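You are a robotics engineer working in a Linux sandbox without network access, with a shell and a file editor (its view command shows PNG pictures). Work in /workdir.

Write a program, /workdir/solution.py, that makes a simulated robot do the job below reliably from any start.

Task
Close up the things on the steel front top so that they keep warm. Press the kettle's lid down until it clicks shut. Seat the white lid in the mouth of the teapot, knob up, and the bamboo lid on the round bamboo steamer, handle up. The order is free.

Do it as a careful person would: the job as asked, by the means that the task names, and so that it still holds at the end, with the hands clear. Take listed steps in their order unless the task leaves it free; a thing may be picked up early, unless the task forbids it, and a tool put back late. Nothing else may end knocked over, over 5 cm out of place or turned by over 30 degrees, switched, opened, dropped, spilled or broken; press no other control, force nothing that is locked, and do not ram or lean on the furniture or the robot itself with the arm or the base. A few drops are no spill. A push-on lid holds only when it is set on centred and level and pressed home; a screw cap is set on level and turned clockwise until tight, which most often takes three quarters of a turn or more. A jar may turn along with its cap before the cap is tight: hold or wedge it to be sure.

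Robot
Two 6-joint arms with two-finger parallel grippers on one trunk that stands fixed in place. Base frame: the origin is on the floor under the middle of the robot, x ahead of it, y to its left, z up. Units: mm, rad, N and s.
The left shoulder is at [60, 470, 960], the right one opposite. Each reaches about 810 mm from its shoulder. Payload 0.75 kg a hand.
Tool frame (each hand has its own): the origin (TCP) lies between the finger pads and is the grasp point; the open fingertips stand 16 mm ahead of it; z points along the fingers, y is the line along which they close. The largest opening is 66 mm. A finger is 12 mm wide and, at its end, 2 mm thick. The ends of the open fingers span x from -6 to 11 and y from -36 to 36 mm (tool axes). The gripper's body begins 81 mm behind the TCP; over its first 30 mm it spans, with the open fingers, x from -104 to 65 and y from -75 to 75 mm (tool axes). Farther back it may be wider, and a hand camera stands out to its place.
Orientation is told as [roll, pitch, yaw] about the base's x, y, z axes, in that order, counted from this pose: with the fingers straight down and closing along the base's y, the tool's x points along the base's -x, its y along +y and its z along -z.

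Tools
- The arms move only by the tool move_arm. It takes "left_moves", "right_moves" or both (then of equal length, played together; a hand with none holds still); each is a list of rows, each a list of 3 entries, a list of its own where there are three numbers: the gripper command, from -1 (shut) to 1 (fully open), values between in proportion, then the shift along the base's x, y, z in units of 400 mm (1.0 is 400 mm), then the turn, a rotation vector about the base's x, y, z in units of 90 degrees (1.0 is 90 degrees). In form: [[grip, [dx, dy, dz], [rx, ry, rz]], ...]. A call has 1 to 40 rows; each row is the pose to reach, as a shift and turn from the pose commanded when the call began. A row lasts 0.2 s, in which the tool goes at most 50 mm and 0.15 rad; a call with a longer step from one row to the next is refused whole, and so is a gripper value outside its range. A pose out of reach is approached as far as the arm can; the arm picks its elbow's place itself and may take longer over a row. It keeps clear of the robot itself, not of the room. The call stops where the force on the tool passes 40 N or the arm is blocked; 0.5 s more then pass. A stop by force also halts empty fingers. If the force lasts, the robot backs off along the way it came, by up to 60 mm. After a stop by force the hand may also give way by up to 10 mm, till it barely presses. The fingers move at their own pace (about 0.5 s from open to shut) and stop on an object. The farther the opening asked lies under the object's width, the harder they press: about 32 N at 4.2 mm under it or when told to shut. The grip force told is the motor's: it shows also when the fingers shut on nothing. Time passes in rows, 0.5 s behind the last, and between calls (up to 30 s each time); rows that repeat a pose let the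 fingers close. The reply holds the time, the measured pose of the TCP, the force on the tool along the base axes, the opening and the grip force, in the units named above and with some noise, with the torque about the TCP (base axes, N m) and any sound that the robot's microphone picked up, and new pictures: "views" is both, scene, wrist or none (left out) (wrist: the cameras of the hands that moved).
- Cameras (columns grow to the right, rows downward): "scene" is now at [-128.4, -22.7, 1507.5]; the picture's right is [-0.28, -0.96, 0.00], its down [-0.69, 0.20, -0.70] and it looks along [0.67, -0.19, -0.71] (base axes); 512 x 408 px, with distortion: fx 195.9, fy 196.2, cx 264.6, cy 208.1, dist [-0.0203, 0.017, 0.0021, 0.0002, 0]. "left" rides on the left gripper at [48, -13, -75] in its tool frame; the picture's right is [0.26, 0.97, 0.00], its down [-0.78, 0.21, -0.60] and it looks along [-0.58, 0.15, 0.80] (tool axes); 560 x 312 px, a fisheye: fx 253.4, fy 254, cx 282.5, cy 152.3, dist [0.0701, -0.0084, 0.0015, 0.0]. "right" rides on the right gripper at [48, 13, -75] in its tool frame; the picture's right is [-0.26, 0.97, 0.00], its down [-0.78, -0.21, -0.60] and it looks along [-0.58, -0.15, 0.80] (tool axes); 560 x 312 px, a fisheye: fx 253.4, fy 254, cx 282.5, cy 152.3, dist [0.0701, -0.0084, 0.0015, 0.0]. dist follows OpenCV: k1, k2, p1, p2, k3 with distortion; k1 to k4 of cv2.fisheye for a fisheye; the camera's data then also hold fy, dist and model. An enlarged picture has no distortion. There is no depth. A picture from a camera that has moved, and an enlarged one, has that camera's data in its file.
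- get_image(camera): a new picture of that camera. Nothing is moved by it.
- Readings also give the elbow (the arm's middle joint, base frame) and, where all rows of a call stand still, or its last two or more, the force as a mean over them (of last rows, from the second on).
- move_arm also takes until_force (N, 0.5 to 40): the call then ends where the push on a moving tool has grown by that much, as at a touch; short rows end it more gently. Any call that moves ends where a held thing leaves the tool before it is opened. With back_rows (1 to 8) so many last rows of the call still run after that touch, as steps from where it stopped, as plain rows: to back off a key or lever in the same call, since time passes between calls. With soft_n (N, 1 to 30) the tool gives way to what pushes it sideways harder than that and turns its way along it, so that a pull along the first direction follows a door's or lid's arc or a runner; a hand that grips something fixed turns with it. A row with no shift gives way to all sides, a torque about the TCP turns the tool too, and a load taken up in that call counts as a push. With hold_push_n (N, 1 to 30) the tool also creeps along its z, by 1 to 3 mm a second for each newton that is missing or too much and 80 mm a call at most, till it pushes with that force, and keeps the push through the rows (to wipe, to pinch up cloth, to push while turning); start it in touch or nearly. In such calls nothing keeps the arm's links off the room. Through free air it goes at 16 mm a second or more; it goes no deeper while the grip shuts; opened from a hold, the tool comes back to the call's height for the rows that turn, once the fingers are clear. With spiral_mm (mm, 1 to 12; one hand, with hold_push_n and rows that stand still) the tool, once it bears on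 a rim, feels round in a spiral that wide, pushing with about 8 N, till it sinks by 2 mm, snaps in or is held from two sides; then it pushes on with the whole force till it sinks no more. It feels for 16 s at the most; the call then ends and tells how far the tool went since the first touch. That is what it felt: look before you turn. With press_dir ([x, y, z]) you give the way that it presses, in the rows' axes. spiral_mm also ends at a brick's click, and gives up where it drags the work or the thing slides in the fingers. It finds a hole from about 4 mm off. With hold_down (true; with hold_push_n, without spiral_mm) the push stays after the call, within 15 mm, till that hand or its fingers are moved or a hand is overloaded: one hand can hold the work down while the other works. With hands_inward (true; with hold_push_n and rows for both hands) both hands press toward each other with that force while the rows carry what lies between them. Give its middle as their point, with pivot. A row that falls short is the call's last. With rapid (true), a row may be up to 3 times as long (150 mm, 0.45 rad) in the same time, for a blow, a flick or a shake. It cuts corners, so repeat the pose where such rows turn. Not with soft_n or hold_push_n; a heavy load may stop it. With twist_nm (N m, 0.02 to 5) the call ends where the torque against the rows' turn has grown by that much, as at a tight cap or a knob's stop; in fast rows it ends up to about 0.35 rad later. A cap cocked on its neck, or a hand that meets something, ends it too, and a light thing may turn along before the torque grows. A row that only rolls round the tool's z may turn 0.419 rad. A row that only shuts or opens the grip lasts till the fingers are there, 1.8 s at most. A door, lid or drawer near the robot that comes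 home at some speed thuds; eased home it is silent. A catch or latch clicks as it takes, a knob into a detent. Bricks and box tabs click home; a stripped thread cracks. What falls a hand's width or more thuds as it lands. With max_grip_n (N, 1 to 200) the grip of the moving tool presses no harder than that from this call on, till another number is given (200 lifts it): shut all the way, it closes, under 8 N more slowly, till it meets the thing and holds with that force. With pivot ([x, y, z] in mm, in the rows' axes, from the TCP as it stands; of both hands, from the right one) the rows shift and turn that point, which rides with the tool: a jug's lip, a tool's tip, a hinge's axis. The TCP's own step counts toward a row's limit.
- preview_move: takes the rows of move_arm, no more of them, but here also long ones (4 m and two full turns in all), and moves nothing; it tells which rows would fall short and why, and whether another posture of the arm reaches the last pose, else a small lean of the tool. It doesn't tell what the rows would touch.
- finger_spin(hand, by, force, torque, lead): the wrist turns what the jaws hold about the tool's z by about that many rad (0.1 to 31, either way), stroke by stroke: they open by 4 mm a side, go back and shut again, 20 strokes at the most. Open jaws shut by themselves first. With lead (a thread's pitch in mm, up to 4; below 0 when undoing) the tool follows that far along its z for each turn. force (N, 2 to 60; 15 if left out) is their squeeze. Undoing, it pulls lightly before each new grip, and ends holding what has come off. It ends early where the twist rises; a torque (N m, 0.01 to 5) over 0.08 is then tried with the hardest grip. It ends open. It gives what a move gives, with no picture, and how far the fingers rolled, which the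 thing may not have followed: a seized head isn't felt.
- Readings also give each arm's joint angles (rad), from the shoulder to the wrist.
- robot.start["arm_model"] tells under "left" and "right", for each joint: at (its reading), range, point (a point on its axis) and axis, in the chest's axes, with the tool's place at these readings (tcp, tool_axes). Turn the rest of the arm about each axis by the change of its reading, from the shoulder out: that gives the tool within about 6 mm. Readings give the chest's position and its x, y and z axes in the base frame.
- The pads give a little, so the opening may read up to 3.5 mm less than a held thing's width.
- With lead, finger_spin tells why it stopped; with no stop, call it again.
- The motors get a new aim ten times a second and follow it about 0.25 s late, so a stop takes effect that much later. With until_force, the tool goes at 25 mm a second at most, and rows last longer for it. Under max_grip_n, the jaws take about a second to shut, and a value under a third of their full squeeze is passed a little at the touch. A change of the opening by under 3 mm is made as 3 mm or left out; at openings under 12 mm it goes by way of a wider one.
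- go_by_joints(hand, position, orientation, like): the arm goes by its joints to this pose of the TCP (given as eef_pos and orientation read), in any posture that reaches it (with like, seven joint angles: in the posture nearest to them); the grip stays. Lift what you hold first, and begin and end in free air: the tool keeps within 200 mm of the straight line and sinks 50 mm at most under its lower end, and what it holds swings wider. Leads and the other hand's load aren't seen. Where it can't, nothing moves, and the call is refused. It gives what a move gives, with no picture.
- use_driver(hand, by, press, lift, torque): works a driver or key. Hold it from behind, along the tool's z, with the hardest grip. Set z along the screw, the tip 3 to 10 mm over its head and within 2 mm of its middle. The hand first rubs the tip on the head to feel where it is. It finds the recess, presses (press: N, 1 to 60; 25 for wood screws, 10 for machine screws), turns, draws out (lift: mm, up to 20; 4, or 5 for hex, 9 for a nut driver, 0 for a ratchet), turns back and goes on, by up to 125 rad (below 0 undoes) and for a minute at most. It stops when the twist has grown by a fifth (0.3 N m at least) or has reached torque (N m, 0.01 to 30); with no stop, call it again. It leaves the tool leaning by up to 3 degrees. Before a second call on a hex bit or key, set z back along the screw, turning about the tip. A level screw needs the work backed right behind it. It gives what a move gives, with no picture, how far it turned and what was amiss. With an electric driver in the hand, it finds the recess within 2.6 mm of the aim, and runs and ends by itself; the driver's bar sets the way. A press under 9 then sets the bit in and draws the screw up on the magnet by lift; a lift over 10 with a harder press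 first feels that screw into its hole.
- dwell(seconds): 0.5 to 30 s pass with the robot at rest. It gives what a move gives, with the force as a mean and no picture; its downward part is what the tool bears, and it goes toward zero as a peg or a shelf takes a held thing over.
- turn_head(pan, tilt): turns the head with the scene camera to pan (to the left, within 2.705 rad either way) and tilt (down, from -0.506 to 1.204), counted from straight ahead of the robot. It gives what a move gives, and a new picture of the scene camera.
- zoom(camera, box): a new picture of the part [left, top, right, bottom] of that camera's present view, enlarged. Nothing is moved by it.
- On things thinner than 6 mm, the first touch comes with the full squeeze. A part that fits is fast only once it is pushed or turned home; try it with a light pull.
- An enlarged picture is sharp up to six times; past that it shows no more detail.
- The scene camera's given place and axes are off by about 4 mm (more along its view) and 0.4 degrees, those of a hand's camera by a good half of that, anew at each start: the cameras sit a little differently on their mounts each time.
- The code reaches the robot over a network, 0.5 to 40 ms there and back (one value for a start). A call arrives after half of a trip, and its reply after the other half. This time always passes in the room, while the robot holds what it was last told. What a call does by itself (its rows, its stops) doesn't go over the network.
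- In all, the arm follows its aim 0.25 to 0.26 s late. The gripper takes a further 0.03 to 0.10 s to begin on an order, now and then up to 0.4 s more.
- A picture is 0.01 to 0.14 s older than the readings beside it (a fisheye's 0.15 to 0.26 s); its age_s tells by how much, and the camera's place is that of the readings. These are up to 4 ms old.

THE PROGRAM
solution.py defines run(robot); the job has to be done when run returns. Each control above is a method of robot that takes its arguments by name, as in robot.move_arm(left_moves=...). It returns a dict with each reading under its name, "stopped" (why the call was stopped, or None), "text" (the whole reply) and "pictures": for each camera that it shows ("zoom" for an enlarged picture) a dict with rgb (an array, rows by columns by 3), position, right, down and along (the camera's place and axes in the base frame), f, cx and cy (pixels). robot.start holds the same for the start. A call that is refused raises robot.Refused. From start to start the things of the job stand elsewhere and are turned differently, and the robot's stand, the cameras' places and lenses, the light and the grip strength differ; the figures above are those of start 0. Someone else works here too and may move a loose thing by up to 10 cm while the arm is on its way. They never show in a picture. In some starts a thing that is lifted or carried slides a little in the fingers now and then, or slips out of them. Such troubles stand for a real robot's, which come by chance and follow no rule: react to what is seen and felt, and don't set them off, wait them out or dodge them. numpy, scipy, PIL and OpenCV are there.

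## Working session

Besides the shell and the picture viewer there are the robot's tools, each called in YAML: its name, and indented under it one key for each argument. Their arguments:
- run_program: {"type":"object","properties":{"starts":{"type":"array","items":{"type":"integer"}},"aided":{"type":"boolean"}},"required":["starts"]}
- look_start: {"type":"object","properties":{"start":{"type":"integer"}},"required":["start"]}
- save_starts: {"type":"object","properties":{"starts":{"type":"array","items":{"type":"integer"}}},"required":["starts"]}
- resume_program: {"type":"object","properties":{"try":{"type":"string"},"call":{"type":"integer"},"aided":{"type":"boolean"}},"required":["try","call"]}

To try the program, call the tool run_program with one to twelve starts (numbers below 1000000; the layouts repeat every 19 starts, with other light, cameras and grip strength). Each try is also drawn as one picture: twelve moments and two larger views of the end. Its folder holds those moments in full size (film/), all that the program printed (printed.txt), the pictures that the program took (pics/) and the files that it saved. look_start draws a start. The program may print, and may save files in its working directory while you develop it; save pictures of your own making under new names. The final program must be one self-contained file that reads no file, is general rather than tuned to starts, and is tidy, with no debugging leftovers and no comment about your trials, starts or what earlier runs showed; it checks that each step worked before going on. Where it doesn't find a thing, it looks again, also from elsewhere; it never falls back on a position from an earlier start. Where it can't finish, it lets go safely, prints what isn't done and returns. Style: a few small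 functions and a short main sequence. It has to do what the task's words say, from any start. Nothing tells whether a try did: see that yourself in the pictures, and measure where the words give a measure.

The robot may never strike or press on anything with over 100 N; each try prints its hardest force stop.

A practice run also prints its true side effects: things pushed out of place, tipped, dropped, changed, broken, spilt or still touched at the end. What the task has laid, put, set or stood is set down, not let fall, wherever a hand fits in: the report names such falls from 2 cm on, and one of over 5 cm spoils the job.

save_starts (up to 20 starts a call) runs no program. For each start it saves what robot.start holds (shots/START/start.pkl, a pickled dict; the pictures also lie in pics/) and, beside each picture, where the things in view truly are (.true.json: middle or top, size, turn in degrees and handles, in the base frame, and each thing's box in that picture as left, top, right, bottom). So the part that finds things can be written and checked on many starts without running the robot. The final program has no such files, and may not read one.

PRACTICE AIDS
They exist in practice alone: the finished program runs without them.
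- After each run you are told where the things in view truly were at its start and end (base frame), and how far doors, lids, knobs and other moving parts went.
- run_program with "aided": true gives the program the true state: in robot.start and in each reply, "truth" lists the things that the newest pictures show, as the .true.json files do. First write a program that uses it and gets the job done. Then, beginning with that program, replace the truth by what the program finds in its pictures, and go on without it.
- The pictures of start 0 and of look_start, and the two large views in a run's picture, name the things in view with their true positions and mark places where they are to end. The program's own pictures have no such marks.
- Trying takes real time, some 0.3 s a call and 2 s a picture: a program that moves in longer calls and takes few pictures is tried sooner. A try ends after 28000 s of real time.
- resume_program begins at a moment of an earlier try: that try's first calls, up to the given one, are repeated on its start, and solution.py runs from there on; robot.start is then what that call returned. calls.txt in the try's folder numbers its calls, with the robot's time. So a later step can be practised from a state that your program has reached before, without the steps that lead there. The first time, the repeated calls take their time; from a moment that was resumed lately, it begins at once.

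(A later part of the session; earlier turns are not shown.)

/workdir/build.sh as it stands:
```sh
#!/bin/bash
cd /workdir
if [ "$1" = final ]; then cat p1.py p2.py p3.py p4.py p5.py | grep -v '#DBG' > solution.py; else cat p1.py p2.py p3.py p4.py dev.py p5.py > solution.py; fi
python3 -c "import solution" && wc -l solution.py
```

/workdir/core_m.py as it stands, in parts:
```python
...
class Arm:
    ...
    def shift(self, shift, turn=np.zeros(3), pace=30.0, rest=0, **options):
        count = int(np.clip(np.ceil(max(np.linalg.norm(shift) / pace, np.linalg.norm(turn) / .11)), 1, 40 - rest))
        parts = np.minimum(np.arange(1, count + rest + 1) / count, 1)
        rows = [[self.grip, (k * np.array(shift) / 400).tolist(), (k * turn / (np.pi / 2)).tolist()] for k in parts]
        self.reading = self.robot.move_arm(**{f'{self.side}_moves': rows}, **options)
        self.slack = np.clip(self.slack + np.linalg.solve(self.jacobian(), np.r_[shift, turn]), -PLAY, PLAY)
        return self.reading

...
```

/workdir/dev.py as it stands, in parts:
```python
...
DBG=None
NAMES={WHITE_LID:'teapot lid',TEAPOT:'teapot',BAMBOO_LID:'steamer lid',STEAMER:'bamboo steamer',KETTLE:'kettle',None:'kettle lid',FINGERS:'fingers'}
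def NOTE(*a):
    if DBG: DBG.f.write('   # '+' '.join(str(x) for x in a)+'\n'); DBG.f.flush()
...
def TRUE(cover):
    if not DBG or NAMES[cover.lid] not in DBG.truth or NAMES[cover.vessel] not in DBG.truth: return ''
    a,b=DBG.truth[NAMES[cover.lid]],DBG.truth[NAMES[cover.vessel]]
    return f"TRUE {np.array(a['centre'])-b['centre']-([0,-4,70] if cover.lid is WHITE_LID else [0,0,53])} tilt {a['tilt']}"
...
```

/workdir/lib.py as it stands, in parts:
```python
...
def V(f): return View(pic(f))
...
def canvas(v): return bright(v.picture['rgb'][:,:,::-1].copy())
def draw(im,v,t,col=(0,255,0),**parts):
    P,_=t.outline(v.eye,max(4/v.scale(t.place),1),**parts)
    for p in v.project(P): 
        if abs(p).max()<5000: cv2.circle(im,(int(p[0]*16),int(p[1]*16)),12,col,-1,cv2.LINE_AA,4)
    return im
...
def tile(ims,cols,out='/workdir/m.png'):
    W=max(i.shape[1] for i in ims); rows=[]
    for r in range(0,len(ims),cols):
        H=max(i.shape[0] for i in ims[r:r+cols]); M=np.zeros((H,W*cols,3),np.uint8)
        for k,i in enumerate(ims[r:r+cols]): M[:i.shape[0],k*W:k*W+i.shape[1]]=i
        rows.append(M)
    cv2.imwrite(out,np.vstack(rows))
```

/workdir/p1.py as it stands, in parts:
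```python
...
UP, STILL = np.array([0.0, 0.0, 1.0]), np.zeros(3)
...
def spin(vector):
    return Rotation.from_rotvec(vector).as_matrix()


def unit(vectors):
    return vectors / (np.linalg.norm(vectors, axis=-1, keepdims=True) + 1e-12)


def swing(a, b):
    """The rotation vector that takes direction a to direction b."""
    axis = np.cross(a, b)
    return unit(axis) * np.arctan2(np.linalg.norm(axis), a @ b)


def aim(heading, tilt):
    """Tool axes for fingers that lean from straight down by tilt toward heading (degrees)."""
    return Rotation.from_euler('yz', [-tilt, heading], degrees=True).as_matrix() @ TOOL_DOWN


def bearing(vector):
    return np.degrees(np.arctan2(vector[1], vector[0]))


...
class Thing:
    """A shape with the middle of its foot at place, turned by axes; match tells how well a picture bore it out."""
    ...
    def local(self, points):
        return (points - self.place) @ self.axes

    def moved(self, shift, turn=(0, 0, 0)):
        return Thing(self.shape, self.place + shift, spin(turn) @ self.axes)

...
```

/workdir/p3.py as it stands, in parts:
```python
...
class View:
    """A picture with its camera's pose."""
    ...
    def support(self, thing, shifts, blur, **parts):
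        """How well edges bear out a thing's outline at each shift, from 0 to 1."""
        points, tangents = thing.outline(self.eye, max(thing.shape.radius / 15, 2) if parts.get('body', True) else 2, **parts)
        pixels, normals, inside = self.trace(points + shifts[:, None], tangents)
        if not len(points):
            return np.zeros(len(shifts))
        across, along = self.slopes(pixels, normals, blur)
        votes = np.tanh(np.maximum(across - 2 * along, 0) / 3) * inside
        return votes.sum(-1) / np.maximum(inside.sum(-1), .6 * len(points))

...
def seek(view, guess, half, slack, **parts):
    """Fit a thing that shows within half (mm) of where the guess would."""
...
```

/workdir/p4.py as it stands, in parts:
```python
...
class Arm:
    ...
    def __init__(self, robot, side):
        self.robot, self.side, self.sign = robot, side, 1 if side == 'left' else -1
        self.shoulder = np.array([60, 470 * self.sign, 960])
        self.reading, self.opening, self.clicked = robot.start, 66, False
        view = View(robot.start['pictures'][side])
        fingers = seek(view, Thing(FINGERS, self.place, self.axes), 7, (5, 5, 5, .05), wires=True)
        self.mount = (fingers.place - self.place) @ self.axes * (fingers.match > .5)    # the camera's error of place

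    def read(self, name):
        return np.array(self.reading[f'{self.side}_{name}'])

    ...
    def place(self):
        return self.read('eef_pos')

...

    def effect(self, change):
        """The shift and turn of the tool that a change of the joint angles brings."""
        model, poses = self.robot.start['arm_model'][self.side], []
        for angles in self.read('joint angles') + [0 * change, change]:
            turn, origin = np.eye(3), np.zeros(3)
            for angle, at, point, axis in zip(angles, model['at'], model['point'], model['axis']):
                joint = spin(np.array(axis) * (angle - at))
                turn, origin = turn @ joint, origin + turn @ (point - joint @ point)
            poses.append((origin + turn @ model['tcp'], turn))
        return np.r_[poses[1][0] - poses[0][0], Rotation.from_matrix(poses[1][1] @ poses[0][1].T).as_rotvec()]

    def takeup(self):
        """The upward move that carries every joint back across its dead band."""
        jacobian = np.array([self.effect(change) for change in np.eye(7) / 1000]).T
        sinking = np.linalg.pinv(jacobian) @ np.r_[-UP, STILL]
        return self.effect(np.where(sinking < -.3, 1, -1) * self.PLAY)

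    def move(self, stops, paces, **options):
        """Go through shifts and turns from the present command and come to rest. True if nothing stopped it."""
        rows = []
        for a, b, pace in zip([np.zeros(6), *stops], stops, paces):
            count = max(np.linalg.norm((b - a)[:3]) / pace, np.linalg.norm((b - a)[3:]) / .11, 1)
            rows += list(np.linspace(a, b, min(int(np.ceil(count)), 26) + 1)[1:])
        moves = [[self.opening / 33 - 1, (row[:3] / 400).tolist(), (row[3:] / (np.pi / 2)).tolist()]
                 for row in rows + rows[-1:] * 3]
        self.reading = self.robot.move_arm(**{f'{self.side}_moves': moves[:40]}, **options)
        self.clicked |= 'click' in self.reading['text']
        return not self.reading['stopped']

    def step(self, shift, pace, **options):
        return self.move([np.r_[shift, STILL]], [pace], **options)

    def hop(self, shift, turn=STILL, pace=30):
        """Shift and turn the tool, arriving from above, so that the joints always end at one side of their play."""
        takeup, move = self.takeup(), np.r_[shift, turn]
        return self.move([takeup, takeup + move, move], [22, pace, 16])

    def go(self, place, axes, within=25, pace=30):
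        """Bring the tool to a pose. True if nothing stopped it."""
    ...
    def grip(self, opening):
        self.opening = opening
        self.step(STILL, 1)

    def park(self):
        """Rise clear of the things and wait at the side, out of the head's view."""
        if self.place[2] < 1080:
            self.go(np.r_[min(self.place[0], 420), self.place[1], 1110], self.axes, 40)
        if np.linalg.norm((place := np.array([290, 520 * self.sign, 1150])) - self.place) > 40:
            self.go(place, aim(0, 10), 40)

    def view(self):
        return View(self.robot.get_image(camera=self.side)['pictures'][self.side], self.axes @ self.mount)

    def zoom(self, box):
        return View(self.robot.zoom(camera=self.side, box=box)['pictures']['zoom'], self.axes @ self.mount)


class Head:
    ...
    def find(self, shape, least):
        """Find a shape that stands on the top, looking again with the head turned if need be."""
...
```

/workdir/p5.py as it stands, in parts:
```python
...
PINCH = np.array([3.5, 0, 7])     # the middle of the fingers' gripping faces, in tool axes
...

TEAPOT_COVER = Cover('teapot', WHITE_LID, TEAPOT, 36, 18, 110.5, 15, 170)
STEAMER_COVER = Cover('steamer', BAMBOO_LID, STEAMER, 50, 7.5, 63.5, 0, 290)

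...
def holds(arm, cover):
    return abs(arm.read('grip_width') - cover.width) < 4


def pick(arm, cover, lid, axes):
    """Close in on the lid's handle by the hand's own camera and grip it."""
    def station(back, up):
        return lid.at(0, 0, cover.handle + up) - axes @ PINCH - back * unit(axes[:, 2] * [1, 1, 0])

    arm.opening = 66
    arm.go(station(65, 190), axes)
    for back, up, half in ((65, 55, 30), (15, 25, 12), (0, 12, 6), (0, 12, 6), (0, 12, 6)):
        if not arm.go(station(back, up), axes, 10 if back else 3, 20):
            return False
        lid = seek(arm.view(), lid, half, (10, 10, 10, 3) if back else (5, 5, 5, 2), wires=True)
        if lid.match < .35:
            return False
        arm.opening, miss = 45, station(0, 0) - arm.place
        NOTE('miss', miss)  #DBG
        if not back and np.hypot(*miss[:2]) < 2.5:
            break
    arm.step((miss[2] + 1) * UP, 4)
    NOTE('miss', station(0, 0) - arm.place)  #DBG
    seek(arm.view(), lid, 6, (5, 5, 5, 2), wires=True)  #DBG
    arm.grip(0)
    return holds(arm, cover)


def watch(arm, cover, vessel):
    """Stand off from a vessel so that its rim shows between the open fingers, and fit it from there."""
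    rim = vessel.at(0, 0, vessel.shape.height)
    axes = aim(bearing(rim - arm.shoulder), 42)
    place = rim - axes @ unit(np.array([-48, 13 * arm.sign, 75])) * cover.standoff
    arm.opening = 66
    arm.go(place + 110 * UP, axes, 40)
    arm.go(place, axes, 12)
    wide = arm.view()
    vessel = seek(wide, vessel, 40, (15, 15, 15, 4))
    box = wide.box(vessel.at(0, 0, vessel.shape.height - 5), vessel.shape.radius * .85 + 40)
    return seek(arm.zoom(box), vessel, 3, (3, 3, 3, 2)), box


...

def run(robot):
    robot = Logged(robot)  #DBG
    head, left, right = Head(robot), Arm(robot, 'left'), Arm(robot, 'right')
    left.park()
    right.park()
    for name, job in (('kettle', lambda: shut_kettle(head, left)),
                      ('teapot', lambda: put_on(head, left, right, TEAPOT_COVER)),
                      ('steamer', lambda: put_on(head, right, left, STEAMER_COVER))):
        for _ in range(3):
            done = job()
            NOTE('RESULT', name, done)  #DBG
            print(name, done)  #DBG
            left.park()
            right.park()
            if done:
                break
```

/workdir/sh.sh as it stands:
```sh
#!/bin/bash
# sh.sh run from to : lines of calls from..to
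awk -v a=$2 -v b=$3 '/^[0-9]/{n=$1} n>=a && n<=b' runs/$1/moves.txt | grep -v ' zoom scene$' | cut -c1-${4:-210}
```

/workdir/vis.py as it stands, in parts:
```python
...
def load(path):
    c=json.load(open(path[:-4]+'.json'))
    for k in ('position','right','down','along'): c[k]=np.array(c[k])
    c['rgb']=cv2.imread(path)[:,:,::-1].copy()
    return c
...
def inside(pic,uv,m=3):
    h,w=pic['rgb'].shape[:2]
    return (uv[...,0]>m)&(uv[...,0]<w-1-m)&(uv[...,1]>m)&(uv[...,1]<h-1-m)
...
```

```bash
cd /workdir; ./sh.sh 011_start8 44 66 190; echo; grep -n RESULT runs/011_start4/moves.txt; ./sh.sh 011_start4 36 108 190
```

```text
44 move R n24 d[ 80. 546.3 -75.7] -> [ 369. 26.2 1068.8] [ 0 -42 56] F[4 5 7] w66.0
45 move R n14 d[ 2.9 -2.8 -106. ] -> [372.3 20.2 962.7] [ 0 -42 55] F[-4 -8 1] w66.0
46 get_ right
   # c046 teapot [489.6 141.3 798.8] lean [-4.   2.4] m0.76 off guess [ 5.  -1.9 -0.3]
47 zoom right
   # c047 teapot [489.5 141.7 798.6] lean [-3.9  2.5] m0.70 off guess [-0.1  0.4 -0.2]
48 move L n19 d[ -24.1 -400.1 -116.8] -> [ 267.1 124.5 1025.5] [ 1 -29 -15] F[-2 11 -2] w66.0
49 move L n15 d[ -2. -6. -127.4] -> [263.9 115. 903.4] [ 0 -31 -15] F[-2 4 4] w66.0
50 get_ left
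   # c050 teapot lid [323.8  83.7 803.9] lean [-1.  2.] m0.79 off guess [ -4.2 -17.8   4.7]
   # miss [ 58.8 -30.  -55.7]
51 move L n11 d[ 43.9 -25.2 -30.7] -> [308. 88.6 873.7] [ 0 -30 -15] F[ 1 -2 6] w44.9
52 get_ left
   # c052 teapot lid [324.2  85.4 801.9] lean [-0.6  1.9] m0.84 off guess [ 0.4  1.7 -2. ]
   # miss [ 15.4  -1.9 -28. ]
53 move L n11 d[ 15.3 -1.5 -16. ] -> [323.9 88.3 856.2] [ 0 -30 -15] F[ 0 -2 5] w44.9
54 get_ left
   # c054 teapot lid [323.7  86.3 801.7] lean [-0.5  2.1] m0.83 off guess [-0.5  0.9 -0.2]
   # miss [ -1.   -0.5 -10.7]
55 move L n6 d[-0. -0. -9.7] -> [324. 87.2 846.8] [ 0 -30 -15] F[0 1 6] w44.9
   # miss [-1.1  0.6 -1.3]
56 get_ left
   # c056 teapot lid [323.2  86.5 801.5] lean [-0.6  2.1] m0.73 off guess [-0.5  0.1 -0.2]
57 move L n4 d[0. 0. 0.] -> [323.9 87. 846.5] [ 0 -30 -15] F[-2 3 6] w18.8
58 move [teapot lid [329, 103, 928]/5] L n19 d[ 0. 0. 140.5] -> [327.2 91.3 955.5] [ 4 -27 -16] F[ 12 -19 -10] w18.8
59 move [teapot lid [333, 101, 938]/5] L n11 d[-3.3 -4.3 31.5] -> [330.6 90. 964.7] [ 4 -27 -17] F[ 3 -5 2] w18.8 ['stopped in row 4 (left hand): the force on the tool passed its limit at 40
   # RESULT teapot False
60 move [teapot lid [335, 105, 988]/9] L n13 d[ 0. 0. 145.3] -> [ 335. 92.7 1014.7] [ 8 -24 -20] F[ 2 -6 4] w18.8 ['stopped in row 6 (left hand): the force on the tool passed its limit at 40
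61 move [teapot lid [288, 515, 1128]/21] L n24 d[-45. 427.3 135.3] -> [ 295.4 519.3 1151.4] [ -1 -10 1] F[8 3 7] w18.8
62 move [teapot lid [288, 515, 1127]/21] R n15 d[ 0. 0. 147.3] -> [ 383. 30.8 1166.5] [ 9 -48 45] F[ 8 12 6] w66.0
63 move R n9 d[-10.7 -10.6 -56.5] -> [ 371.7 17.5 1109.6] [ 0 -41 56] F[13 19 7] w66.0
64 move [teapot lid [287, 515, 1127]/20] R n26 d[ -81.7 -537.5 40.4] -> [ 286.6 -522.4 1166.2] [ 1 -11 0] F[ 2 1 -6] w66.0
65 turn [teapot lid [287, 514, 1127]/20] pan=-0.1 tilt=0.8
   # c066 teapot [484.6 143.2 799.2] lean [-0.1 -0.2] m0.74 off guess [-0.4 -1.8 -0.8]

25:   # RESULT kettle True
101:   # RESULT teapot True
137:   # RESULT steamer False
238:   # RESULT steamer False
280:   # RESULT steamer False
36 get_ left
   # c036 teapot lid [406.   84.1 795.4] lean [ 2.8 -0.5] m0.73 off guess [ 1.   0.4 -0.1]
37 move L n4 d[0. 0. 0.] -> [405.4 83.7 839.9] [ 0 -33 -15] F[-3 6 5] w18.8
38 move [teapot lid [408, 70, 955]/2] L n20 d[ 0. 0. 146.8] -> [406.1 82.9 973.3] [ 1 -32 -16] F[ 6 -8 0] w18.8
39 move [teapot lid [538, 73, 979]/1] L n19 d[131.6 0.2 13.4] -> [536.2 84.1 997.5] [ -1 -34 -15] F[ 2 -3 7] w18.8
40 move [teapot lid [540, 72, 967]/1] L n11 d[ 1.5 -1. -10.8] -> [538.3 83.5 985.7] [ 0 -33 -15] F[ 4 -2 7] w18.8
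41 get_ right
   # c041 teapot [537.9 100.  806.8] lean [-3.6  0.4] m0.76 off guess [ 0.1 -0.5 -0.1]
   # c041 teapot lid [532.   86.1 955. ] lean [-3.7  0.1] m0.66 off guess [ -6.  -15.    5.1]
42 zoom right
   # c042 teapot [537.9 100.3 807. ] lean [-3.6  0.3] m0.67 off guess [-0.   0.3  0.2]
   # c042 teapot lid [532.2  86.7 955.5] lean [-4.2 -0.7] m0.67 off guess [0.2 0.6 0.5]
   # off [  3.8 -14.4  38. ] lean [-1.1  0.6 -0.1] TRUE [  0. -17.  38.] tilt 1
43 move [teapot lid [537, 85, 947]/2] L n14 d[ -2.5 14.3 -20.7] -> [535.5 97.3 965.6] [ 0 -33 -15] F[ 4 -3 5] w18.8
44 zoom right
   # c044 teapot [537.8 100.3 807.1] lean [-3.6  0.3] m0.66 off guess [-0.1  0.   0.1]
   # c044 teapot lid [529.9  99.5 935. ] lean [-4.3 -0.9] m0.77 off guess [ 0.4 -1.  -0.4]
   # off [ 0.3 -1.5 17.6] lean [-1.2  0.7 -0.1] TRUE [-3. -4. 18.] tilt 2
45 move [teapot lid [537, 86, 947]/1] L n11 d[-0.3 1.5 -0.2] -> [535.6 98.1 965.7] [ 0 -33 -15] F[2 0 4] w18.8
46 zoom right
   # c046 teapot [537.4 100.5 806.9] lean [-3.7  0.3] m0.65 off guess [-0.4  0.2 -0.2]
   # c046 teapot lid [529.5 100.6 934.9] lean [-4.  -0.8] m0.74 off guess [-0.5  0.4 -0.2]
   # off [ 0.4 -0.4 17.8] lean [-1.   0.3 -0.1] TRUE [-3. -3. 18.] tilt 1
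47 move [teapot lid [539, 86, 929]/1] [teapot [540, 93, 860]/0] L n11 d[ -0. -0. -22.8] -> [537.5 99.3 948.3] [ 0 -34 -15] F[ 9 -6 11] w18.8
48 zoom right
   # c048 teapot [537.5 100.2 807.1] lean [-3.7  0.3] m0.54 off guess [ 0.1 -0.3  0.2]
   # c048 teapot lid [532.5 100.7 917.2] lean [-3.4 -0.4] m0.71 off guess [ 1.1 -1.1 -0.4]
   # off [ 2.1  0.  -0.3] lean [-0.6 -0.3 -0. ] TRUE [-1. -3. -1.] tilt 1
49 move [teapot lid [541, 86, 929]/1] [teapot [540, 93, 860]/1] L n8 d[0. 0. 0.] -> [539.7 98.9 947.7] [ 0 -35 -15] F[ 7 -6 19] w18.8 hold_push_n=15 press_dir=[0, 0, -1]
50 zoom right
   # c050 teapot [538.2  99.9 807.1] lean [-3.7  0.2] m0.58 off guess [ 0.7 -0.3 -0. ]
   # c050 teapot lid [534.   99.4 917.2] lean [-2.6 -0.1] m0.69 off guess [ 1.5 -1.4  0. ]
   # off [ 2.9 -1.  -0.3] lean [-0.3 -1.  -0. ] TRUE [ 1. -3. -1.] tilt 1
51 move [teapot lid [540, 87, 929]/1] [teapot [540, 93, 859]/0] L n4 d[0. 0. 0.] -> [538.3 98.5 942.3] [ 0 -35 -15] F[-1 -1 11] w39.8
52 move [teapot lid [540, 87, 929]/0] L n15 d[-13.2 3.5 46. ] -> [522.5 102.6 976.9] [ 0 -33 -15] F[ 3 -2 7] w39.8
53 zoom right
   # c053 teapot [537.6 100.1 806.5] lean [-3.7  0.2] m0.59 off guess [-0.6  0.2 -0.6]
   # c053 teapot lid [533.1 100.6 916.9] lean [-3.   0.5] m0.83 off guess [-0.9  1.2 -0.3]
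   # off [ 2.7  0.1 -0. ] lean [ 0.3 -0.7  0. ] TRUE [ 0. -2.  0.] tilt 0
   # RESULT teapot True
54 move L n16 d[-102.5 0. 133.1] -> [ 422.7 99. 1097.4] [ 1 -32 -16] F[ 11 -13 8] w39.8
55 move L n22 d[-132.7 421. 52.6] -> [ 290. 522.1 1158.3] [ -1 -10 1] F[ 1 -2 -8] w39.8
56 move R n15 d[ 0. 0. 148.2] -> [ 414.6 -23. 1106.4] [ 0 -42 49] F[5 5 5] w65.9
57 move R n28 d[-124.6 -497. 43.6] -> [ 291.3 -522.2 1156.5] [ 0 -10 0] F[ 8 -4 9] w65.9
58 turn pan=-0.1 tilt=0.8
   # c059 bamboo steamer [ 532.1 -194.7  798.5] lean [0.1 0.2] m0.66 off guess [-2.9  0.3 -1.5]
   # c060 bamboo steamer [ 391.  -435.6  799.7] lean [ 0.  -0.4] m0.31 off guess [ 1.   4.4 -0.3]
   # c061 bamboo steamer [ 480.8 -187.9  799.9] lean [0.  0.1] m0.18 off guess [-4.2 -2.9 -0.1]
62 turn pan=-0.1 tilt=0.8
   # c063 steamer lid [ 423.9 -466.   800.9] lean [-0.2  0.5] m0.96 off guess [-1.1 -1.   0.9]
   # turned 0 0.57 0.12
   # c064 steamer lid [ 579.4 -206.3  799.7] lean [0.2 0.1] m0.39 off guess [-5.6 -1.3 -0.3]
   # turned 168 0.44 0.25
   # c065 steamer lid [ 525.2 -191.9  800. ] lean [-0.1 -0.1] m0.43 off guess [-4.8 -1.9 -0. ]
   # turned -8 0.85 0.24
66 move L n23 d[ 47.8 -515.3 -102.7] -> [ 333.6 8.5 1055.8] [ 1 -43 -55] F[-4 8 -1] w65.7
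67 move L n14 d[ 4.2 -1.7 -110.2] -> [339.5 7.3 949.3] [ 0 -42 -54] F[-1 4 4] w65.7
68 get_ left
   # c068 bamboo steamer [ 536.4 -172.5  791.3] lean [ 1.7 -0.6] m0.68 off guess [ 4.3 22.2 -7.2]
69 zoom left
   # c069 bamboo steamer [ 536.1 -170.9  791.8] lean [ 1.9 -0.1] m0.54 off guess [-0.4  1.5  0.5]
70 move R n10 d[ 67.7 58.3 -107.8] -> [ 356.6 -463.1 1046. ] [ 0 -19 0] F[10 -2 5] w65.9
71 move R n15 d[ 2.9 -1.9 -132.3] -> [ 357.2 -465.2 920.8] [ 0 -22 0] F[-1 -1 7] w65.9
72 get_ right
   # c072 steamer lid [ 424.  -460.2  803. ] lean [-1.6  2.2] m0.68 off guess [0.1 5.8 2.1]
   # miss [ 66.4   7.  -60. ]
73 move [steamer lid [489, -396, 826]/0] R n12 d[ 50.7 7.9 -35.1] -> [ 408.9 -457.7 885.6] [ 0 -20 0] F[ 2 -1 7] w44.9
74 get_ right
   # c074 steamer lid [ 420.1 -454.8  804. ] lean [-1.1  2.5] m0.12 off guess [-4.   5.4  1. ]
   # RESULT steamer False
75 move L n16 d[ 0. 0. 160.7] -> [ 341.5 2.6 1100.3] [ 0 -41 -54] F[ 7 -11 7] w65.7
76 move L n28 d[-51.5 517.4 49.7] -> [ 290.9 523.5 1160.4] [ -1 -11 0] F[ 8 4 11] w65.7
77 move R n16 d[ 0. 0. 224.4] -> [ 413.2 -457.5 1101.4] [ 0 -19 0] F[12 0 7] w44.9
78 move R n13 d[-123.2 -62.5 48.6] -> [ 285.4 -519.3 1158.6] [ 0 -11 0] F[ 0 -3 7] w44.9
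79 turn pan=-0.1 tilt=0.8
   # c080 bamboo steamer [ 532.2 -194.6  798.4] lean [0.1 0.1] m0.65 off guess [ 2.2  0.4 -1.6]
   # c081 bamboo steamer [ 453.3 -376.4  799.6] lean [ 0.2 -0.4] m0.33 off guess [-1.7  3.6 -0.4]
   # c082 bamboo steamer [541.7 276.  799.9] lean [0.  0.1] m0.15 off guess [21.7  1.  -0.1]
83 turn pan=-0.1 tilt=0.8
   # c084 steamer lid [ 491.8 -403.3  800.4] lean [-0.2  0.4] m0.96 off guess [ 1.8 -3.3  0.4]
   # turned 0 0.49 0.11
   # c085 steamer lid [ 578.8 -206.2  799.8] lean [0.1 0.1] m0.37 off guess [-6.2 -1.2 -0.2]
   # turned -12 0.43 0.24
   # c086 steamer lid [ 525.3 -191.9  799.9] lean [-0.1 -0.1] m0.39 off guess [ 0.3  3.1 -0.1]
   # turned 172 0.84 0.23
87 move L n23 d[ 47. -516.7 -104.9] -> [ 334.5 7.1 1052.2] [ 1 -42 -55] F[-1 6 2] w65.7
88 move L n14 d[ 3.4 -0.3 -106.7] -> [338.7 7.3 948.2] [ 0 -42 -54] F[0 2 4] w65.7
89 get_ left
   # c089 bamboo steamer [ 536.3 -172.4  790.9] lean [ 1.8 -0.5] m0.69 off guess [ 4.1 22.3 -7.6]
90 zoom left
   # c090 bamboo steamer [ 536.1 -170.8  791.5] lean [ 1.8 -0.1] m0.53 off guess [-0.3  1.6  0.7]
91 move R n13 d[ 141.3 117.6 -110.4] -> [ 430. -401. 1036.9] [ 0 -18 0] F[11 2 2] w65.9
92 move R n15 d[ -2.8 -1.6 -123.7] -> [ 424.9 -404.2 923.8] [ 0 -22 0] F[0 0 7] w65.9
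93 move R n9 d[ 2.3 1.6 -10.6] -> [ 426.4 -401.7 912.8] [ 0 -20 0] F[-4 -2 3] w65.9
94 get_ right
   # c094 steamer lid [ 492.  -393.6  803.6] lean [-2.   1.8] m0.66 off guess [0.3 9.7 3.2]
   # miss [ 64.8   9.7 -51.5]
95 move R n11 d[ 48.9 10.5 -26.5] -> [ 475.7 -391.8 886.6] [ 0 -20 0] F[ 2 -1 6] w44.9
96 get_ right
   # c096 steamer lid [ 491.7 -394.6  802.4] lean [-1.8  2.1] m0.57 off guess [-0.4 -1.  -1.2]
   # miss [ 15.3  -1.  -26.5]
97 move R n10 d[ 14.9 -0.5 -14.5] -> [ 490.8 -392.3 871.5] [ 0 -20 0] F[ 0 -1 6] w44.9
98 get_ right
   # c098 steamer lid [ 491.4 -394.7  802. ] lean [-1.7  1.9] m0.54 off guess [-0.3 -0.1 -0.4]
   # miss [  0.   -0.7 -11.8]
99 move R n6 d[ -0. -0. -10.8] -> [ 490. -392.4 860.4] [ 0 -20 0] F[3 0 6] w44.9
   # miss [ 0.8 -0.6 -0.7]
100 get_ right
   # c100 steamer lid [ 491.2 -394.   802.2] lean [-1.7  2. ] m0.52 off guess [-0.2  0.7  0.3]
101 move [steamer lid [490, -396, 826]/0] R n4 d[0. 0. 0.] -> [ 490.4 -391.4 859.9] [ 0 -20 0] F[3 2 6] w7.1
102 move [steamer lid [489, -395, 916]/1] R n16 d[ 0. 0. 92.3] -> [ 490.4 -393. 951.1] [ 0 -19 0] F[2 0 4] w7.1
103 move [steamer lid [534, -199, 917]/1] R n23 d[ 42.8 199.1 1.1] -> [ 534.4 -194.6 950.7] [ 0 -20 30] F[2 0 5] w7.1
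104 get_ left
   # c104 bamboo steamer [ 536.6 -172.2  791.6] lean [ 1.8 -0.1] m0.65 off guess [ 0.5 -1.4  0.1]
   # c104 steamer lid [ 543.2 -181.2  883.4] lean [ 1.5 -0.4] m0.81 off guess [  5.7 -10.   -2.7]
105 zoom left
   # c105 bamboo steamer [ 536.5 -170.8  792. ] lean [ 1.9 -0.1] m0.52 off guess [-0.1  1.4  0.4]
   # c105 steamer lid [ 544.5 -180.8  883.6] lean [ 1.1 -0.3] m0.68 off guess [1.3 0.4 0.3]
   # off [ 4.9 -9.8 28.4] lean [-0.2  0.8  0. ] TRUE [  5. -11.  28.] tilt 1
106 move [steamer lid [528, -189, 903]/1] R n13 d[ -5.3 9.8 -11.7] -> [ 528.3 -184.7 937.3] [ 0 -20 30] F[-5 -4 0] w7.1
107 zoom left
   # c107 bamboo steamer [ 538.8 -174.4  790.6] lean [1.9 0. ] m0.53 off guess [ 2.2 -3.6 -1.3]
   # c107 steamer lid [ 537.  -169.6  870.5] lean [ 1.5 -0.3] m0.58 off guess [-1.4  1.2  0.3]
   # off [-4.4  4.7 16.3] lean [-0.3  0.4  0. ] TRUE [-1. -1. 14.] tilt 1
108 move [steamer lid [533, -194, 904]/1] R n11 d[ 4.4 -4.7 0.1] -> [ 532.7 -189.7 938.4] [ 0 -20 30] F[0 0 3] w7.1
```

View /workdir/runs/011_start3/film.png

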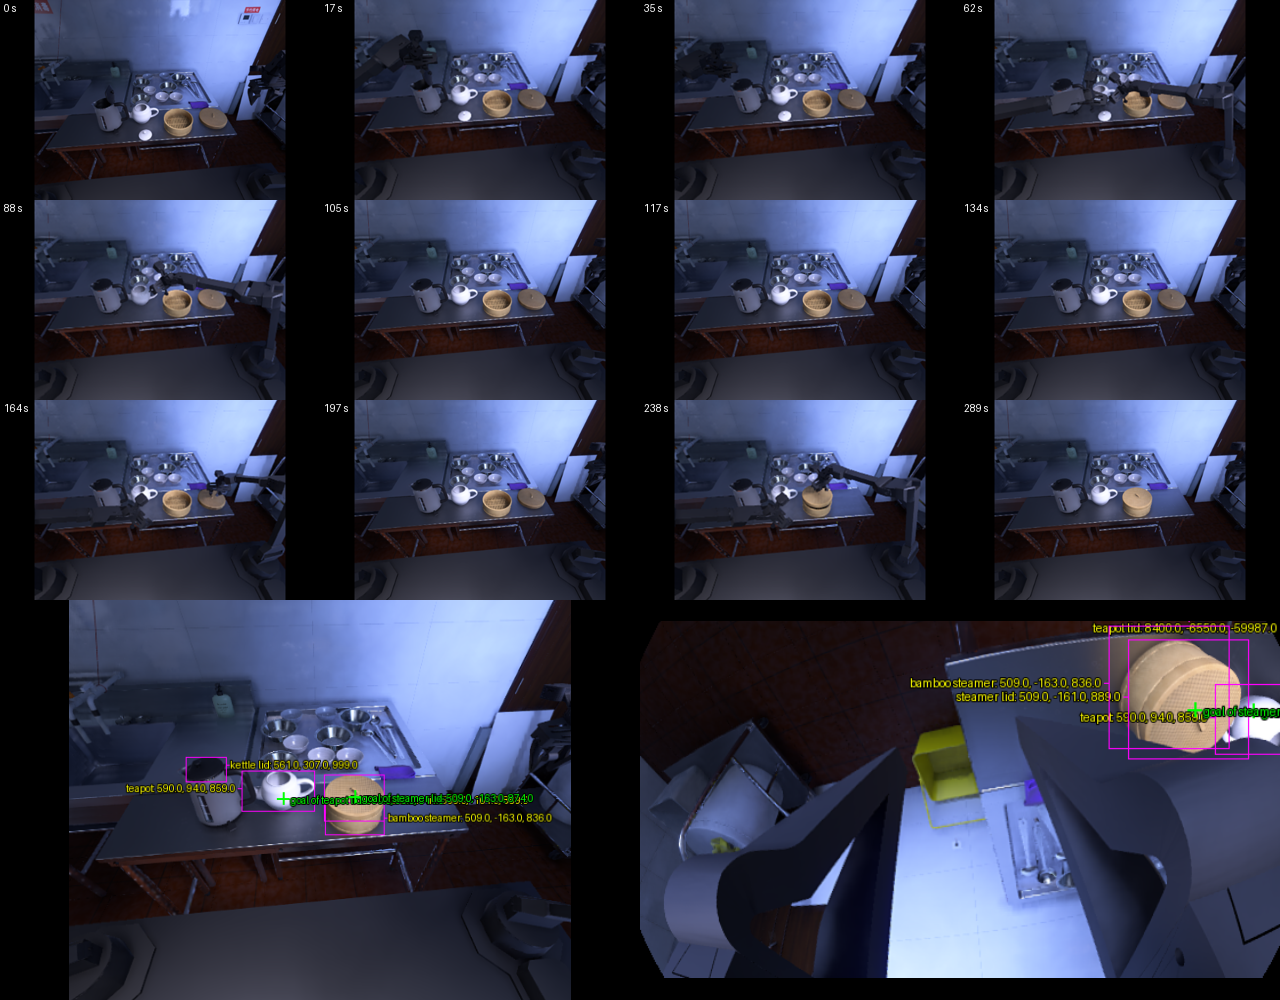

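```bash
cd /workdir; ./sh.sh 011_start4 109 135 190; cat >> lib.py <<'E'
SH={v:k for k,v in NAMES.items()}
def FITS(run): return pickle.load(open(f'/workdir/runs/{run}/fits.pkl','rb'))
def RV(run,n):
    v=V(f'/workdir/runs/{run}/c{n:03d}.png')
    for f in FITS(run):
        if f[0]==n: v.eye=f[2]
    return v
def show(run,n,dots=True):
    v=RV(run,n); im=canvas(v)
    for f in FITS(run):
        if f[0]==n and dots:
            parts={k:([Thing(SH[a],b,c) for a,b,c in x] if k=='behind' else x) for k,x in f[8].items()}
            draw(im,v,Thing(SH[f[1]],f[5],f[6]),(0,255,0) if 'lid' in f[1] else (0,0,255),**parts)
    cv2.putText(im,f'{run} {n}',(3,12),0,.45,(0,255,255),1); return im
E
cat > v.py <<'E'
from lib import *
# v.py cols run:n ...
ims=[]
for a in sys.argv[2:]:
    run,ns=a.split(':')
    for n in ns.split(','): ims.append(show(run,abs(int(n)),int(n)>0))
tile(ims,int(sys.argv[1]))
E
python3 v.py 3 011_start4:90,105,107 011_start10:40,-40 011_start8:4
```

```text
109 zoom left
   # c109 bamboo steamer [ 538.9 -174.7  790.6] lean [1.9 0.1] m0.55 off guess [ 0.2 -0.3 -0. ]
   # c109 steamer lid [ 541.6 -174.4  871.8] lean [ 1.4 -0.3] m0.63 off guess [0.2 0.2 0.2]
   # off [ 0.   0.2 17.8] lean [-0.4  0.5  0. ] TRUE [ 4. -6. 15.] tilt 1
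110 move [steamer lid [535, -192, 894]/3] [bamboo steamer [530, -188, 836]/0] R n11 d[ -0. -0. -22.8] -> [ 533.9 -186.4 928.1] [ 0 -21 30] F[ 5 4 17] w7.0
111 zoom left
   # c111 bamboo steamer [ 538.  -170.7  792.8] lean [ 1.9 -0. ] m0.60 off guess [-0.9  4.   2.2]
   # c111 steamer lid [ 545.1 -175.1  860.8] lean [-0.6  2.3] m0.72 off guess [ 2.4 -4.  -0.7]
   # off [ 4.9 -4.4  4.8] lean [ 2.3  2.5 -0.1] TRUE [ 5. -4.  5.] tilt 3
112 zoom left
   # c112 bamboo steamer [ 537.9 -170.5  792.7] lean [ 1.9 -0.1] m0.62 off guess [-0.1  0.2 -0.1]
   # c112 steamer lid [ 545.3 -175.3  860.7] lean [-0.6  2.3] m0.71 off guess [ 0.1 -0.2 -0.1]
   # off [ 5.  -4.7  4.8] lean [ 2.4  2.5 -0.1] TRUE [ 5. -4.  5.] tilt 3
113 move [steamer lid [530, -190, 894]/2] R n12 d[-2.4 2.6 11.9] -> [ 530.6 -186.3 926.8] [ 3 -19 29] F[4 2 4] w7.0
114 zoom left
   # c114 bamboo steamer [ 537.9 -170.2  793.2] lean [ 2.  -0.1] m0.47 off guess [-0.1  0.3  0.5]
   # c114 steamer lid [ 537.1 -171.   861.4] lean [3.1 0.6] m0.72 off guess [-2.7  2.1  2. ]
   # off [-3.1 -0.7  4.7] lean [ 0.7 -1.2 -0. ] TRUE [ 0. -2.  5.] tilt 2
115 move [steamer lid [533, -190, 906]/2] R n12 d[ 3.5 0.7 11.7] -> [ 534.4 -185.8 938.9] [ 3 -19 29] F[2 0 5] w7.0
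116 zoom left
   # c116 bamboo steamer [ 540.1 -173.8  790.5] lean [1.9 0. ] m0.55 off guess [ 2.2 -3.6 -2.7]
   # c116 steamer lid [ 540.6 -169.3  873.3] lean [3.2 0.4] m0.59 off guess [-0.4  1.3 -0.1]
   # off [-2.3  4.6 19.3] lean [ 0.4 -1.3 -0. ] TRUE [ 3. -2. 17.] tilt 2
117 move [steamer lid [535, -194, 903]/2] R n11 d[ 2.2 -4.6 -2.9] -> [ 536.4 -190.5 936.7] [ 3 -19 29] F[1 1 4] w7.0
118 zoom left
   # c118 bamboo steamer [ 540.2 -174.1  790.5] lean [1.9 0.1] m0.56 off guess [ 0.1 -0.2  0. ]
   # c118 steamer lid [ 543.2 -175.   870.8] lean [3.1 0.6] m0.62 off guess [ 0.6 -1.1 -0.3]
   # off [ 0.3 -1.1 16.9] lean [ 0.5 -1.2 -0. ] TRUE [ 5. -6. 14.] tilt 2
119 move [steamer lid [537, -192, 894]/3] [bamboo steamer [532, -187, 836]/0] R n11 d[ -0. -0. -21.9] -> [ 536.8 -187.8 927.4] [ 4 -20 29] F[ 6 3 17] w7.1
120 zoom left
   # c120 bamboo steamer [ 539.7 -169.7  791.7] lean [ 1.8 -0. ] m0.49 off guess [-0.5  4.3  1.2]
   # c120 steamer lid [ 550.  -182.2  855.8] lean [1.2 2. ] m0.34 off guess [ 6.4 -9.8 -5.7]
   # off [  8.3 -12.4   0.9] lean [ 2.   0.6 -0.1] TRUE [ 5. -5.  5.] tilt 3
121 move [steamer lid [541, -197, 894]/3] [bamboo steamer [536, -191, 836]/0] R n4 d[0. 0. 0.] -> [ 533.8 -179.4 929.6] [ 5 -21 29] F[ 2 5 17] w39.3
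122 move [steamer lid [543, -201, 895]/5] R n15 d[-7.4 -4.3 48.5] -> [ 529.2 -195.4 964.3] [ 4 -19 28] F[-2 -2 3] w40.0
123 zoom left
   # c123 bamboo steamer [ 543.3 -173.8  791.8] lean [ 1.8 -0.1] m0.52 off guess [ 3.6 -4.1  0.1]
   # c123 steamer lid [ 554.5 -186.4  861.2] lean [-1.3  3.9] m0.72 off guess [ 4.6 -4.2  5.4]
   # off [  9.1 -12.5   6.2] lean [ 4.   3.1 -0.1] TRUE [  7. -10.   6.] tilt 5
   # RESULT steamer False
124 move L n16 d[ 0. 0. 161.8] -> [ 340.5 2.8 1100.1] [ 0 -41 -54] F[ 7 -10 7] w65.7
125 move L n28 d[-50.5 517.2 49.9] -> [ 290.4 523.6 1160.3] [ -1 -10 0] F[ 8 4 11] w65.7
126 move R n17 d[-109.2 0. 145.7] -> [ 423.2 -192.7 1101.8] [ 3 -18 29] F[10 6 7] w40.0
127 move R n18 d[-133.2 -327.3 48.2] -> [ 289.6 -520.7 1154.1] [ 1 -10 0] F[ 3 1 -7] w40.0
128 turn pan=-0.1 tilt=0.8
   # c129 bamboo steamer [ 539.2 -198.1  799.5] lean [-0.3  0.3] m0.46 off guess [-10.8   6.9  -0.5]
   # c130 bamboo steamer [ 588.5 -224.8  799.9] lean [0.  0.1] m0.25 off guess [-11.5  -4.8  -0.1]
   # c131 bamboo steamer [542.2 276.  799.9] lean [0. 0.] m0.15 off guess [22.2 -4.  -0.1]
132 turn pan=-0.1 tilt=0.8
   # c133 steamer lid [ 639.4 -242.8  800. ] lean [ 0.  -0.1] m0.34 off guess [  9.4 -17.8   0. ]
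   # turned 20 0.17 0.12
   # c134 steamer lid [556.2 307.4 800.1] lean [-0. -0.] m0.18 off guess [1.2 2.4 0.1]
   # turned 168 0.03 0.02
   # c135 steamer lid [ 538.8 -198.   800. ] lean [0. 0.] m0.44 off guess [ 3.8 -3.   0. ]
   # turned 24 0.2 0.16
```

View /workdir/m.png

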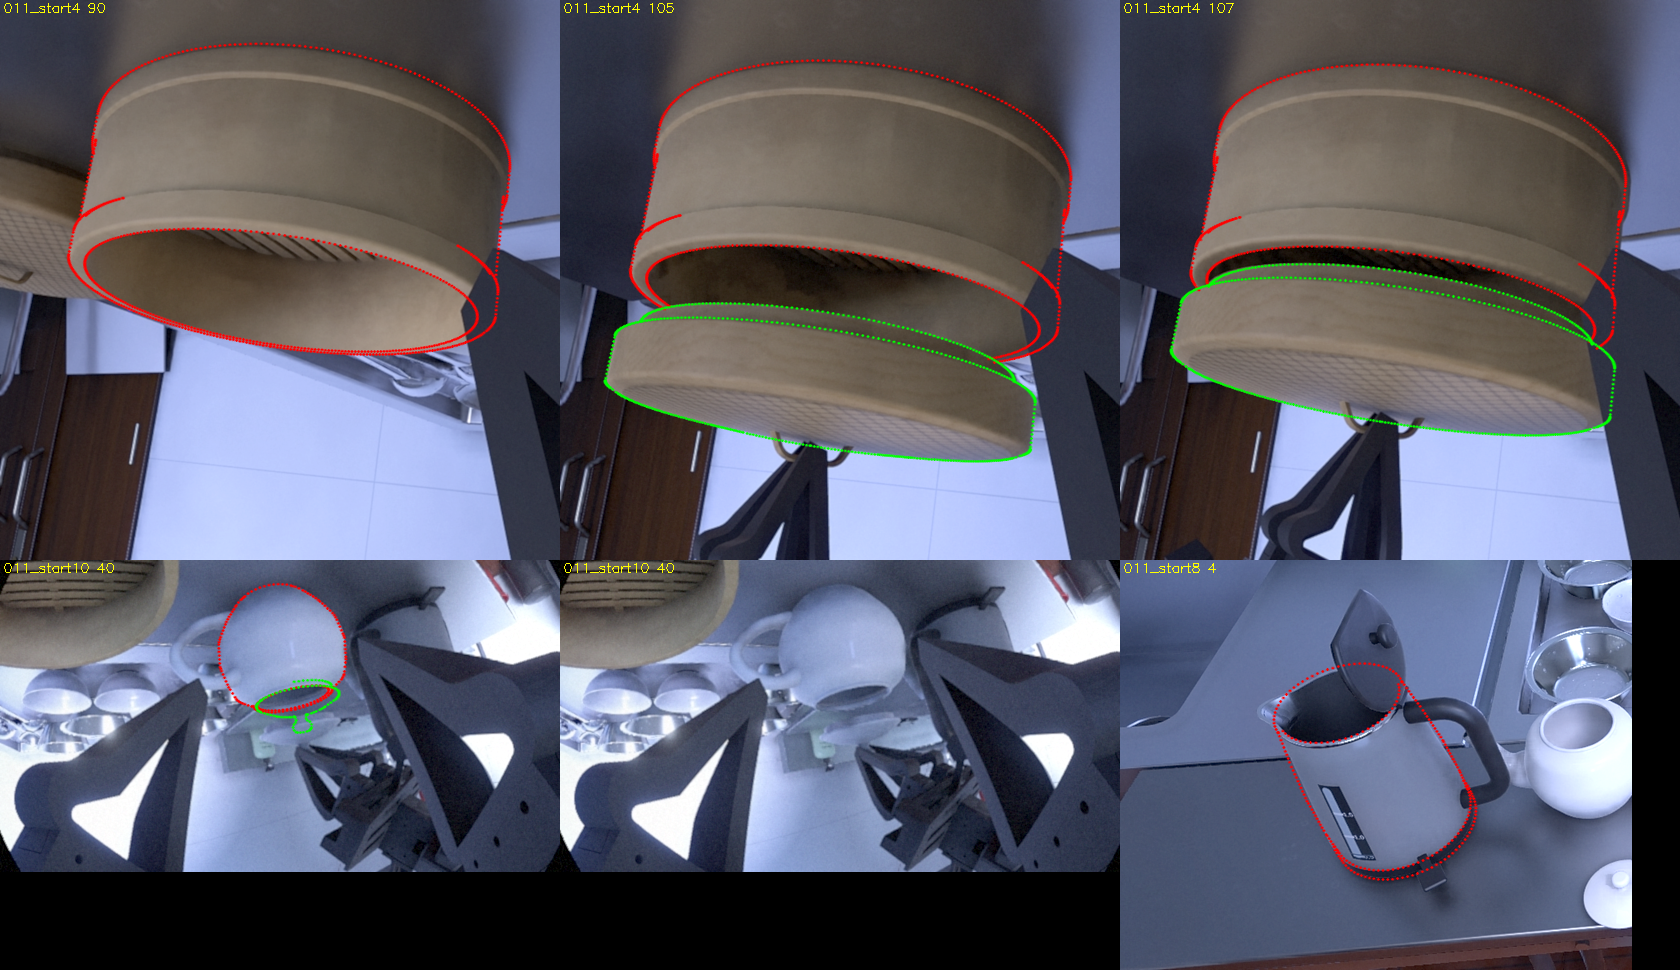

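```bash
cd /workdir; python3 - <<'E'
s=open('p3.py').read()
s=s.replace('''"""How well edges bear out a thing's outline at each shift, from 0 to 1."""''','''"""How well edges bear out a thing's outline at each shift."""''')
s=s.replace("return votes.sum(-1) / np.maximum(inside.sum(-1), .6 * len(points))","return votes.sum(-1) / np.sqrt(np.maximum(inside.sum(-1), .6 * len(points)))")
open('p3.py','w').write(s)
s=open('p4.py').read()
a=s.index("    def effect(self"); b=s.index("    def move(self")
s=s[:a]+'''    def takeup(self):
        """The upward shift and turn of the tool that carries every joint back across its dead band."""
        model, now, poses = self.robot.start['arm_model'][self.side], self.read('joint angles'), []
        roll = np.copysign(1, now[4])
        for angles in (now, now - self.PLAY * [1, 1, 1, 1, roll, -1, -roll]):
            turn, origin = np.eye(3), np.zeros(3)
            for angle, at, point, axis in zip(angles, model['at'], model['point'], model['axis']):
                joint = spin(np.array(axis) * (angle - at))
                turn, origin = turn @ joint, origin + turn @ (point - joint @ point)
            poses.append((origin + turn @ model['tcp'], turn))
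        return np.r_[poses[1][0] - poses[0][0], Rotation.from_matrix(poses[1][1] @ poses[0][1].T).as_rotvec()]

'''+s[b:]
open('p4.py','w').write(s)
s=open('p5.py').read()
a=s.index("def watch("); b=s.index("def run(")
s=s[:a]+'''def lookout(arm, cover, vessel, extra=0):
    """The hand's pose that shows a vessel's rim clear of the fingers."""
    rim = vessel.at(0, 0, vessel.shape.height)
    axes = aim(bearing(rim - arm.shoulder), 43)
    camera = rim - axes @ unit(np.array([-.34, .13 * arm.sign, .93])) * (cover.standoff + extra)
    return camera + axes @ (-48, 13 * arm.sign, 75), axes


def sight(watcher, cover, lid, vessel, half=8):
    """Fit the lid and the vessel in one enlarged picture; also gives the lid's offset from its seat."""
    view = watcher.zoom(vessel.at(0, 0, vessel.shape.height), vessel.shape.radius * .7 + 60)
    vessel = seek(view, vessel, 5, (3, 3, .3, .15) if half <= 8 else (5, 5, 5, 2), behind=[lid])
    lid = seek(view, lid, half, (half, half, half, 3), behind=[vessel])
    off = vessel.local(lid.place) - cover.seat * UP
    NOTE('off', off, 'lean', np.degrees(swing(lid.axes[:, 2], vessel.axes[:, 2])), TRUE(cover))  #DBG
    return lid, vessel, off


def seat(arm, watcher, cover, vessel, axes):
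    depth = vessel.shape.height - cover.seat
    above = vessel.at(0, 0, vessel.shape.height + cover.handle + 35) - axes @ PINCH
    if not (arm.go(np.r_[arm.place[:2], above[2]], arm.axes, 20, 15) and arm.go(above, axes, 15, 15)):
        return False
    watcher.go(*lookout(watcher, cover, vessel))
    lid = Thing(cover.lid, arm.place + axes @ PINCH - cover.handle * UP)
    seen = seek(watcher.view(), vessel, 40, (15, 15, 15, 4))
    if seen.match < .35:
        return False
    lid, vessel, off = sight(watcher, cover, lid.moved(seen.place - vessel.place), seen, 25)
    for _ in range(3):
        for _ in range(6):
            if min(lid.match, vessel.match) < .3:
                return False
            turn = swing(lid.axes[:, 2], vessel.axes[:, 2])
            if np.hypot(*off[:2]) < 1.3 and 3 < off[2] - depth < 14 and np.linalg.norm(turn) < .04:
                break
            turn = turn * (np.linalg.norm(turn) > .025)
            before, sweep = arm.place, np.cross(turn, cover.handle * UP)
            if not arm.hop(vessel.axes @ ((depth + 9) * UP - off) + sweep, turn, 8):
                return False
            lid, vessel, off = sight(watcher, cover, lid.moved(arm.place - before - sweep, turn), vessel)
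        before = arm.place
        if not arm.step(-(off[2] + 4) * UP, 3):
            return False
        lid, vessel, off = sight(watcher, cover, lid.moved(arm.place - before), vessel)
        if off[2] < 2.2 and lid.match > .4:
            break
    else:
        return False
    if cover.push:
        arm.move([np.zeros(6)] * 5, [1] * 5, hold_push_n=cover.push, press_dir=[0, 0, -1])
    arm.grip(40)
    arm.hop(25 * UP - 25 * axes[:, 2], pace=10)
    lid, vessel, off = sight(watcher, cover, lid, vessel)
    return off[2] < 2.2 and lid.match > .4


def put_back(arm, place, axes):
    """Set a held lid down where it was taken from."""
    arm.go(np.r_[place[:2], max(arm.place[2] + 15, place[2] + 40)], axes, 8, 15)
    arm.go(place + 12 * UP, axes, 3, 15)
    arm.step(place - arm.place - 2 * UP, 3)
    arm.grip(45)


def put_on(head, arm, watcher, cover):
    vessel = head.find(cover.vessel, .4)
    lid = head.find(cover.lid, .6)
    if vessel is None or lid is None:
        return False
    if cover.lid.wires:
        heading, tilt = (bearing(lid.axes[:, 0]) + 55) % 180 - 55, 20
        axes = aim(bearing(vessel.place - arm.shoulder), tilt)
    else:
        heading, hover = -15, vessel.at(0, 0, vessel.shape.height + 70) - arm.shoulder
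        tilt = next((t for t in range(30, 55) if np.linalg.norm(hover - 200 * aim(heading, t)[:, 2]) < 555), 55)
        axes = aim(heading, tilt)
    watcher.opening = 66
    if not pick(arm, cover, lid, aim(heading, tilt)):
        arm.grip(45)
        return False
    taken = arm.place, arm.axes
    done = seat(arm, watcher, cover, vessel, axes)
    watcher.park()
    if holds(arm, cover):
        put_back(arm, *taken)
    return done


'''+s[b:]
s=s.replace("110.5, 15, 170)","110.5, 15, 290)").replace("63.5, 0, 290)","63.5, 0, 390)")
s=s.replace("    seek(arm.view(), lid, 6, (5, 5, 5, 2), wires=True)  #DBG\n","")
open('p5.py','w').write(s)
s=open('p4.py').read()
s=s.replace('''    def view(self):
        return View(self.robot.get_image(camera=self.side)['pictures'][self.side], self.axes @ self.mount)

    def zoom(self, box):
        return''','''    def view(self):
        self.wide = View(self.robot.get_image(camera=self.side)['pictures'][self.side], self.axes @ self.mount)
        return self.wide

    def zoom(self, place, half):
        box = self.wide.box(place, half)
        return''')
s=s.replace('''        view = View(robot.start['pictures'][side])
        fingers = seek(view,''','''        self.wide = View(robot.start['pictures'][side])
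        fingers = seek(self.wide,''')
open('p4.py','w').write(s)
E
./build.sh
```

```text
586 solution.py
```

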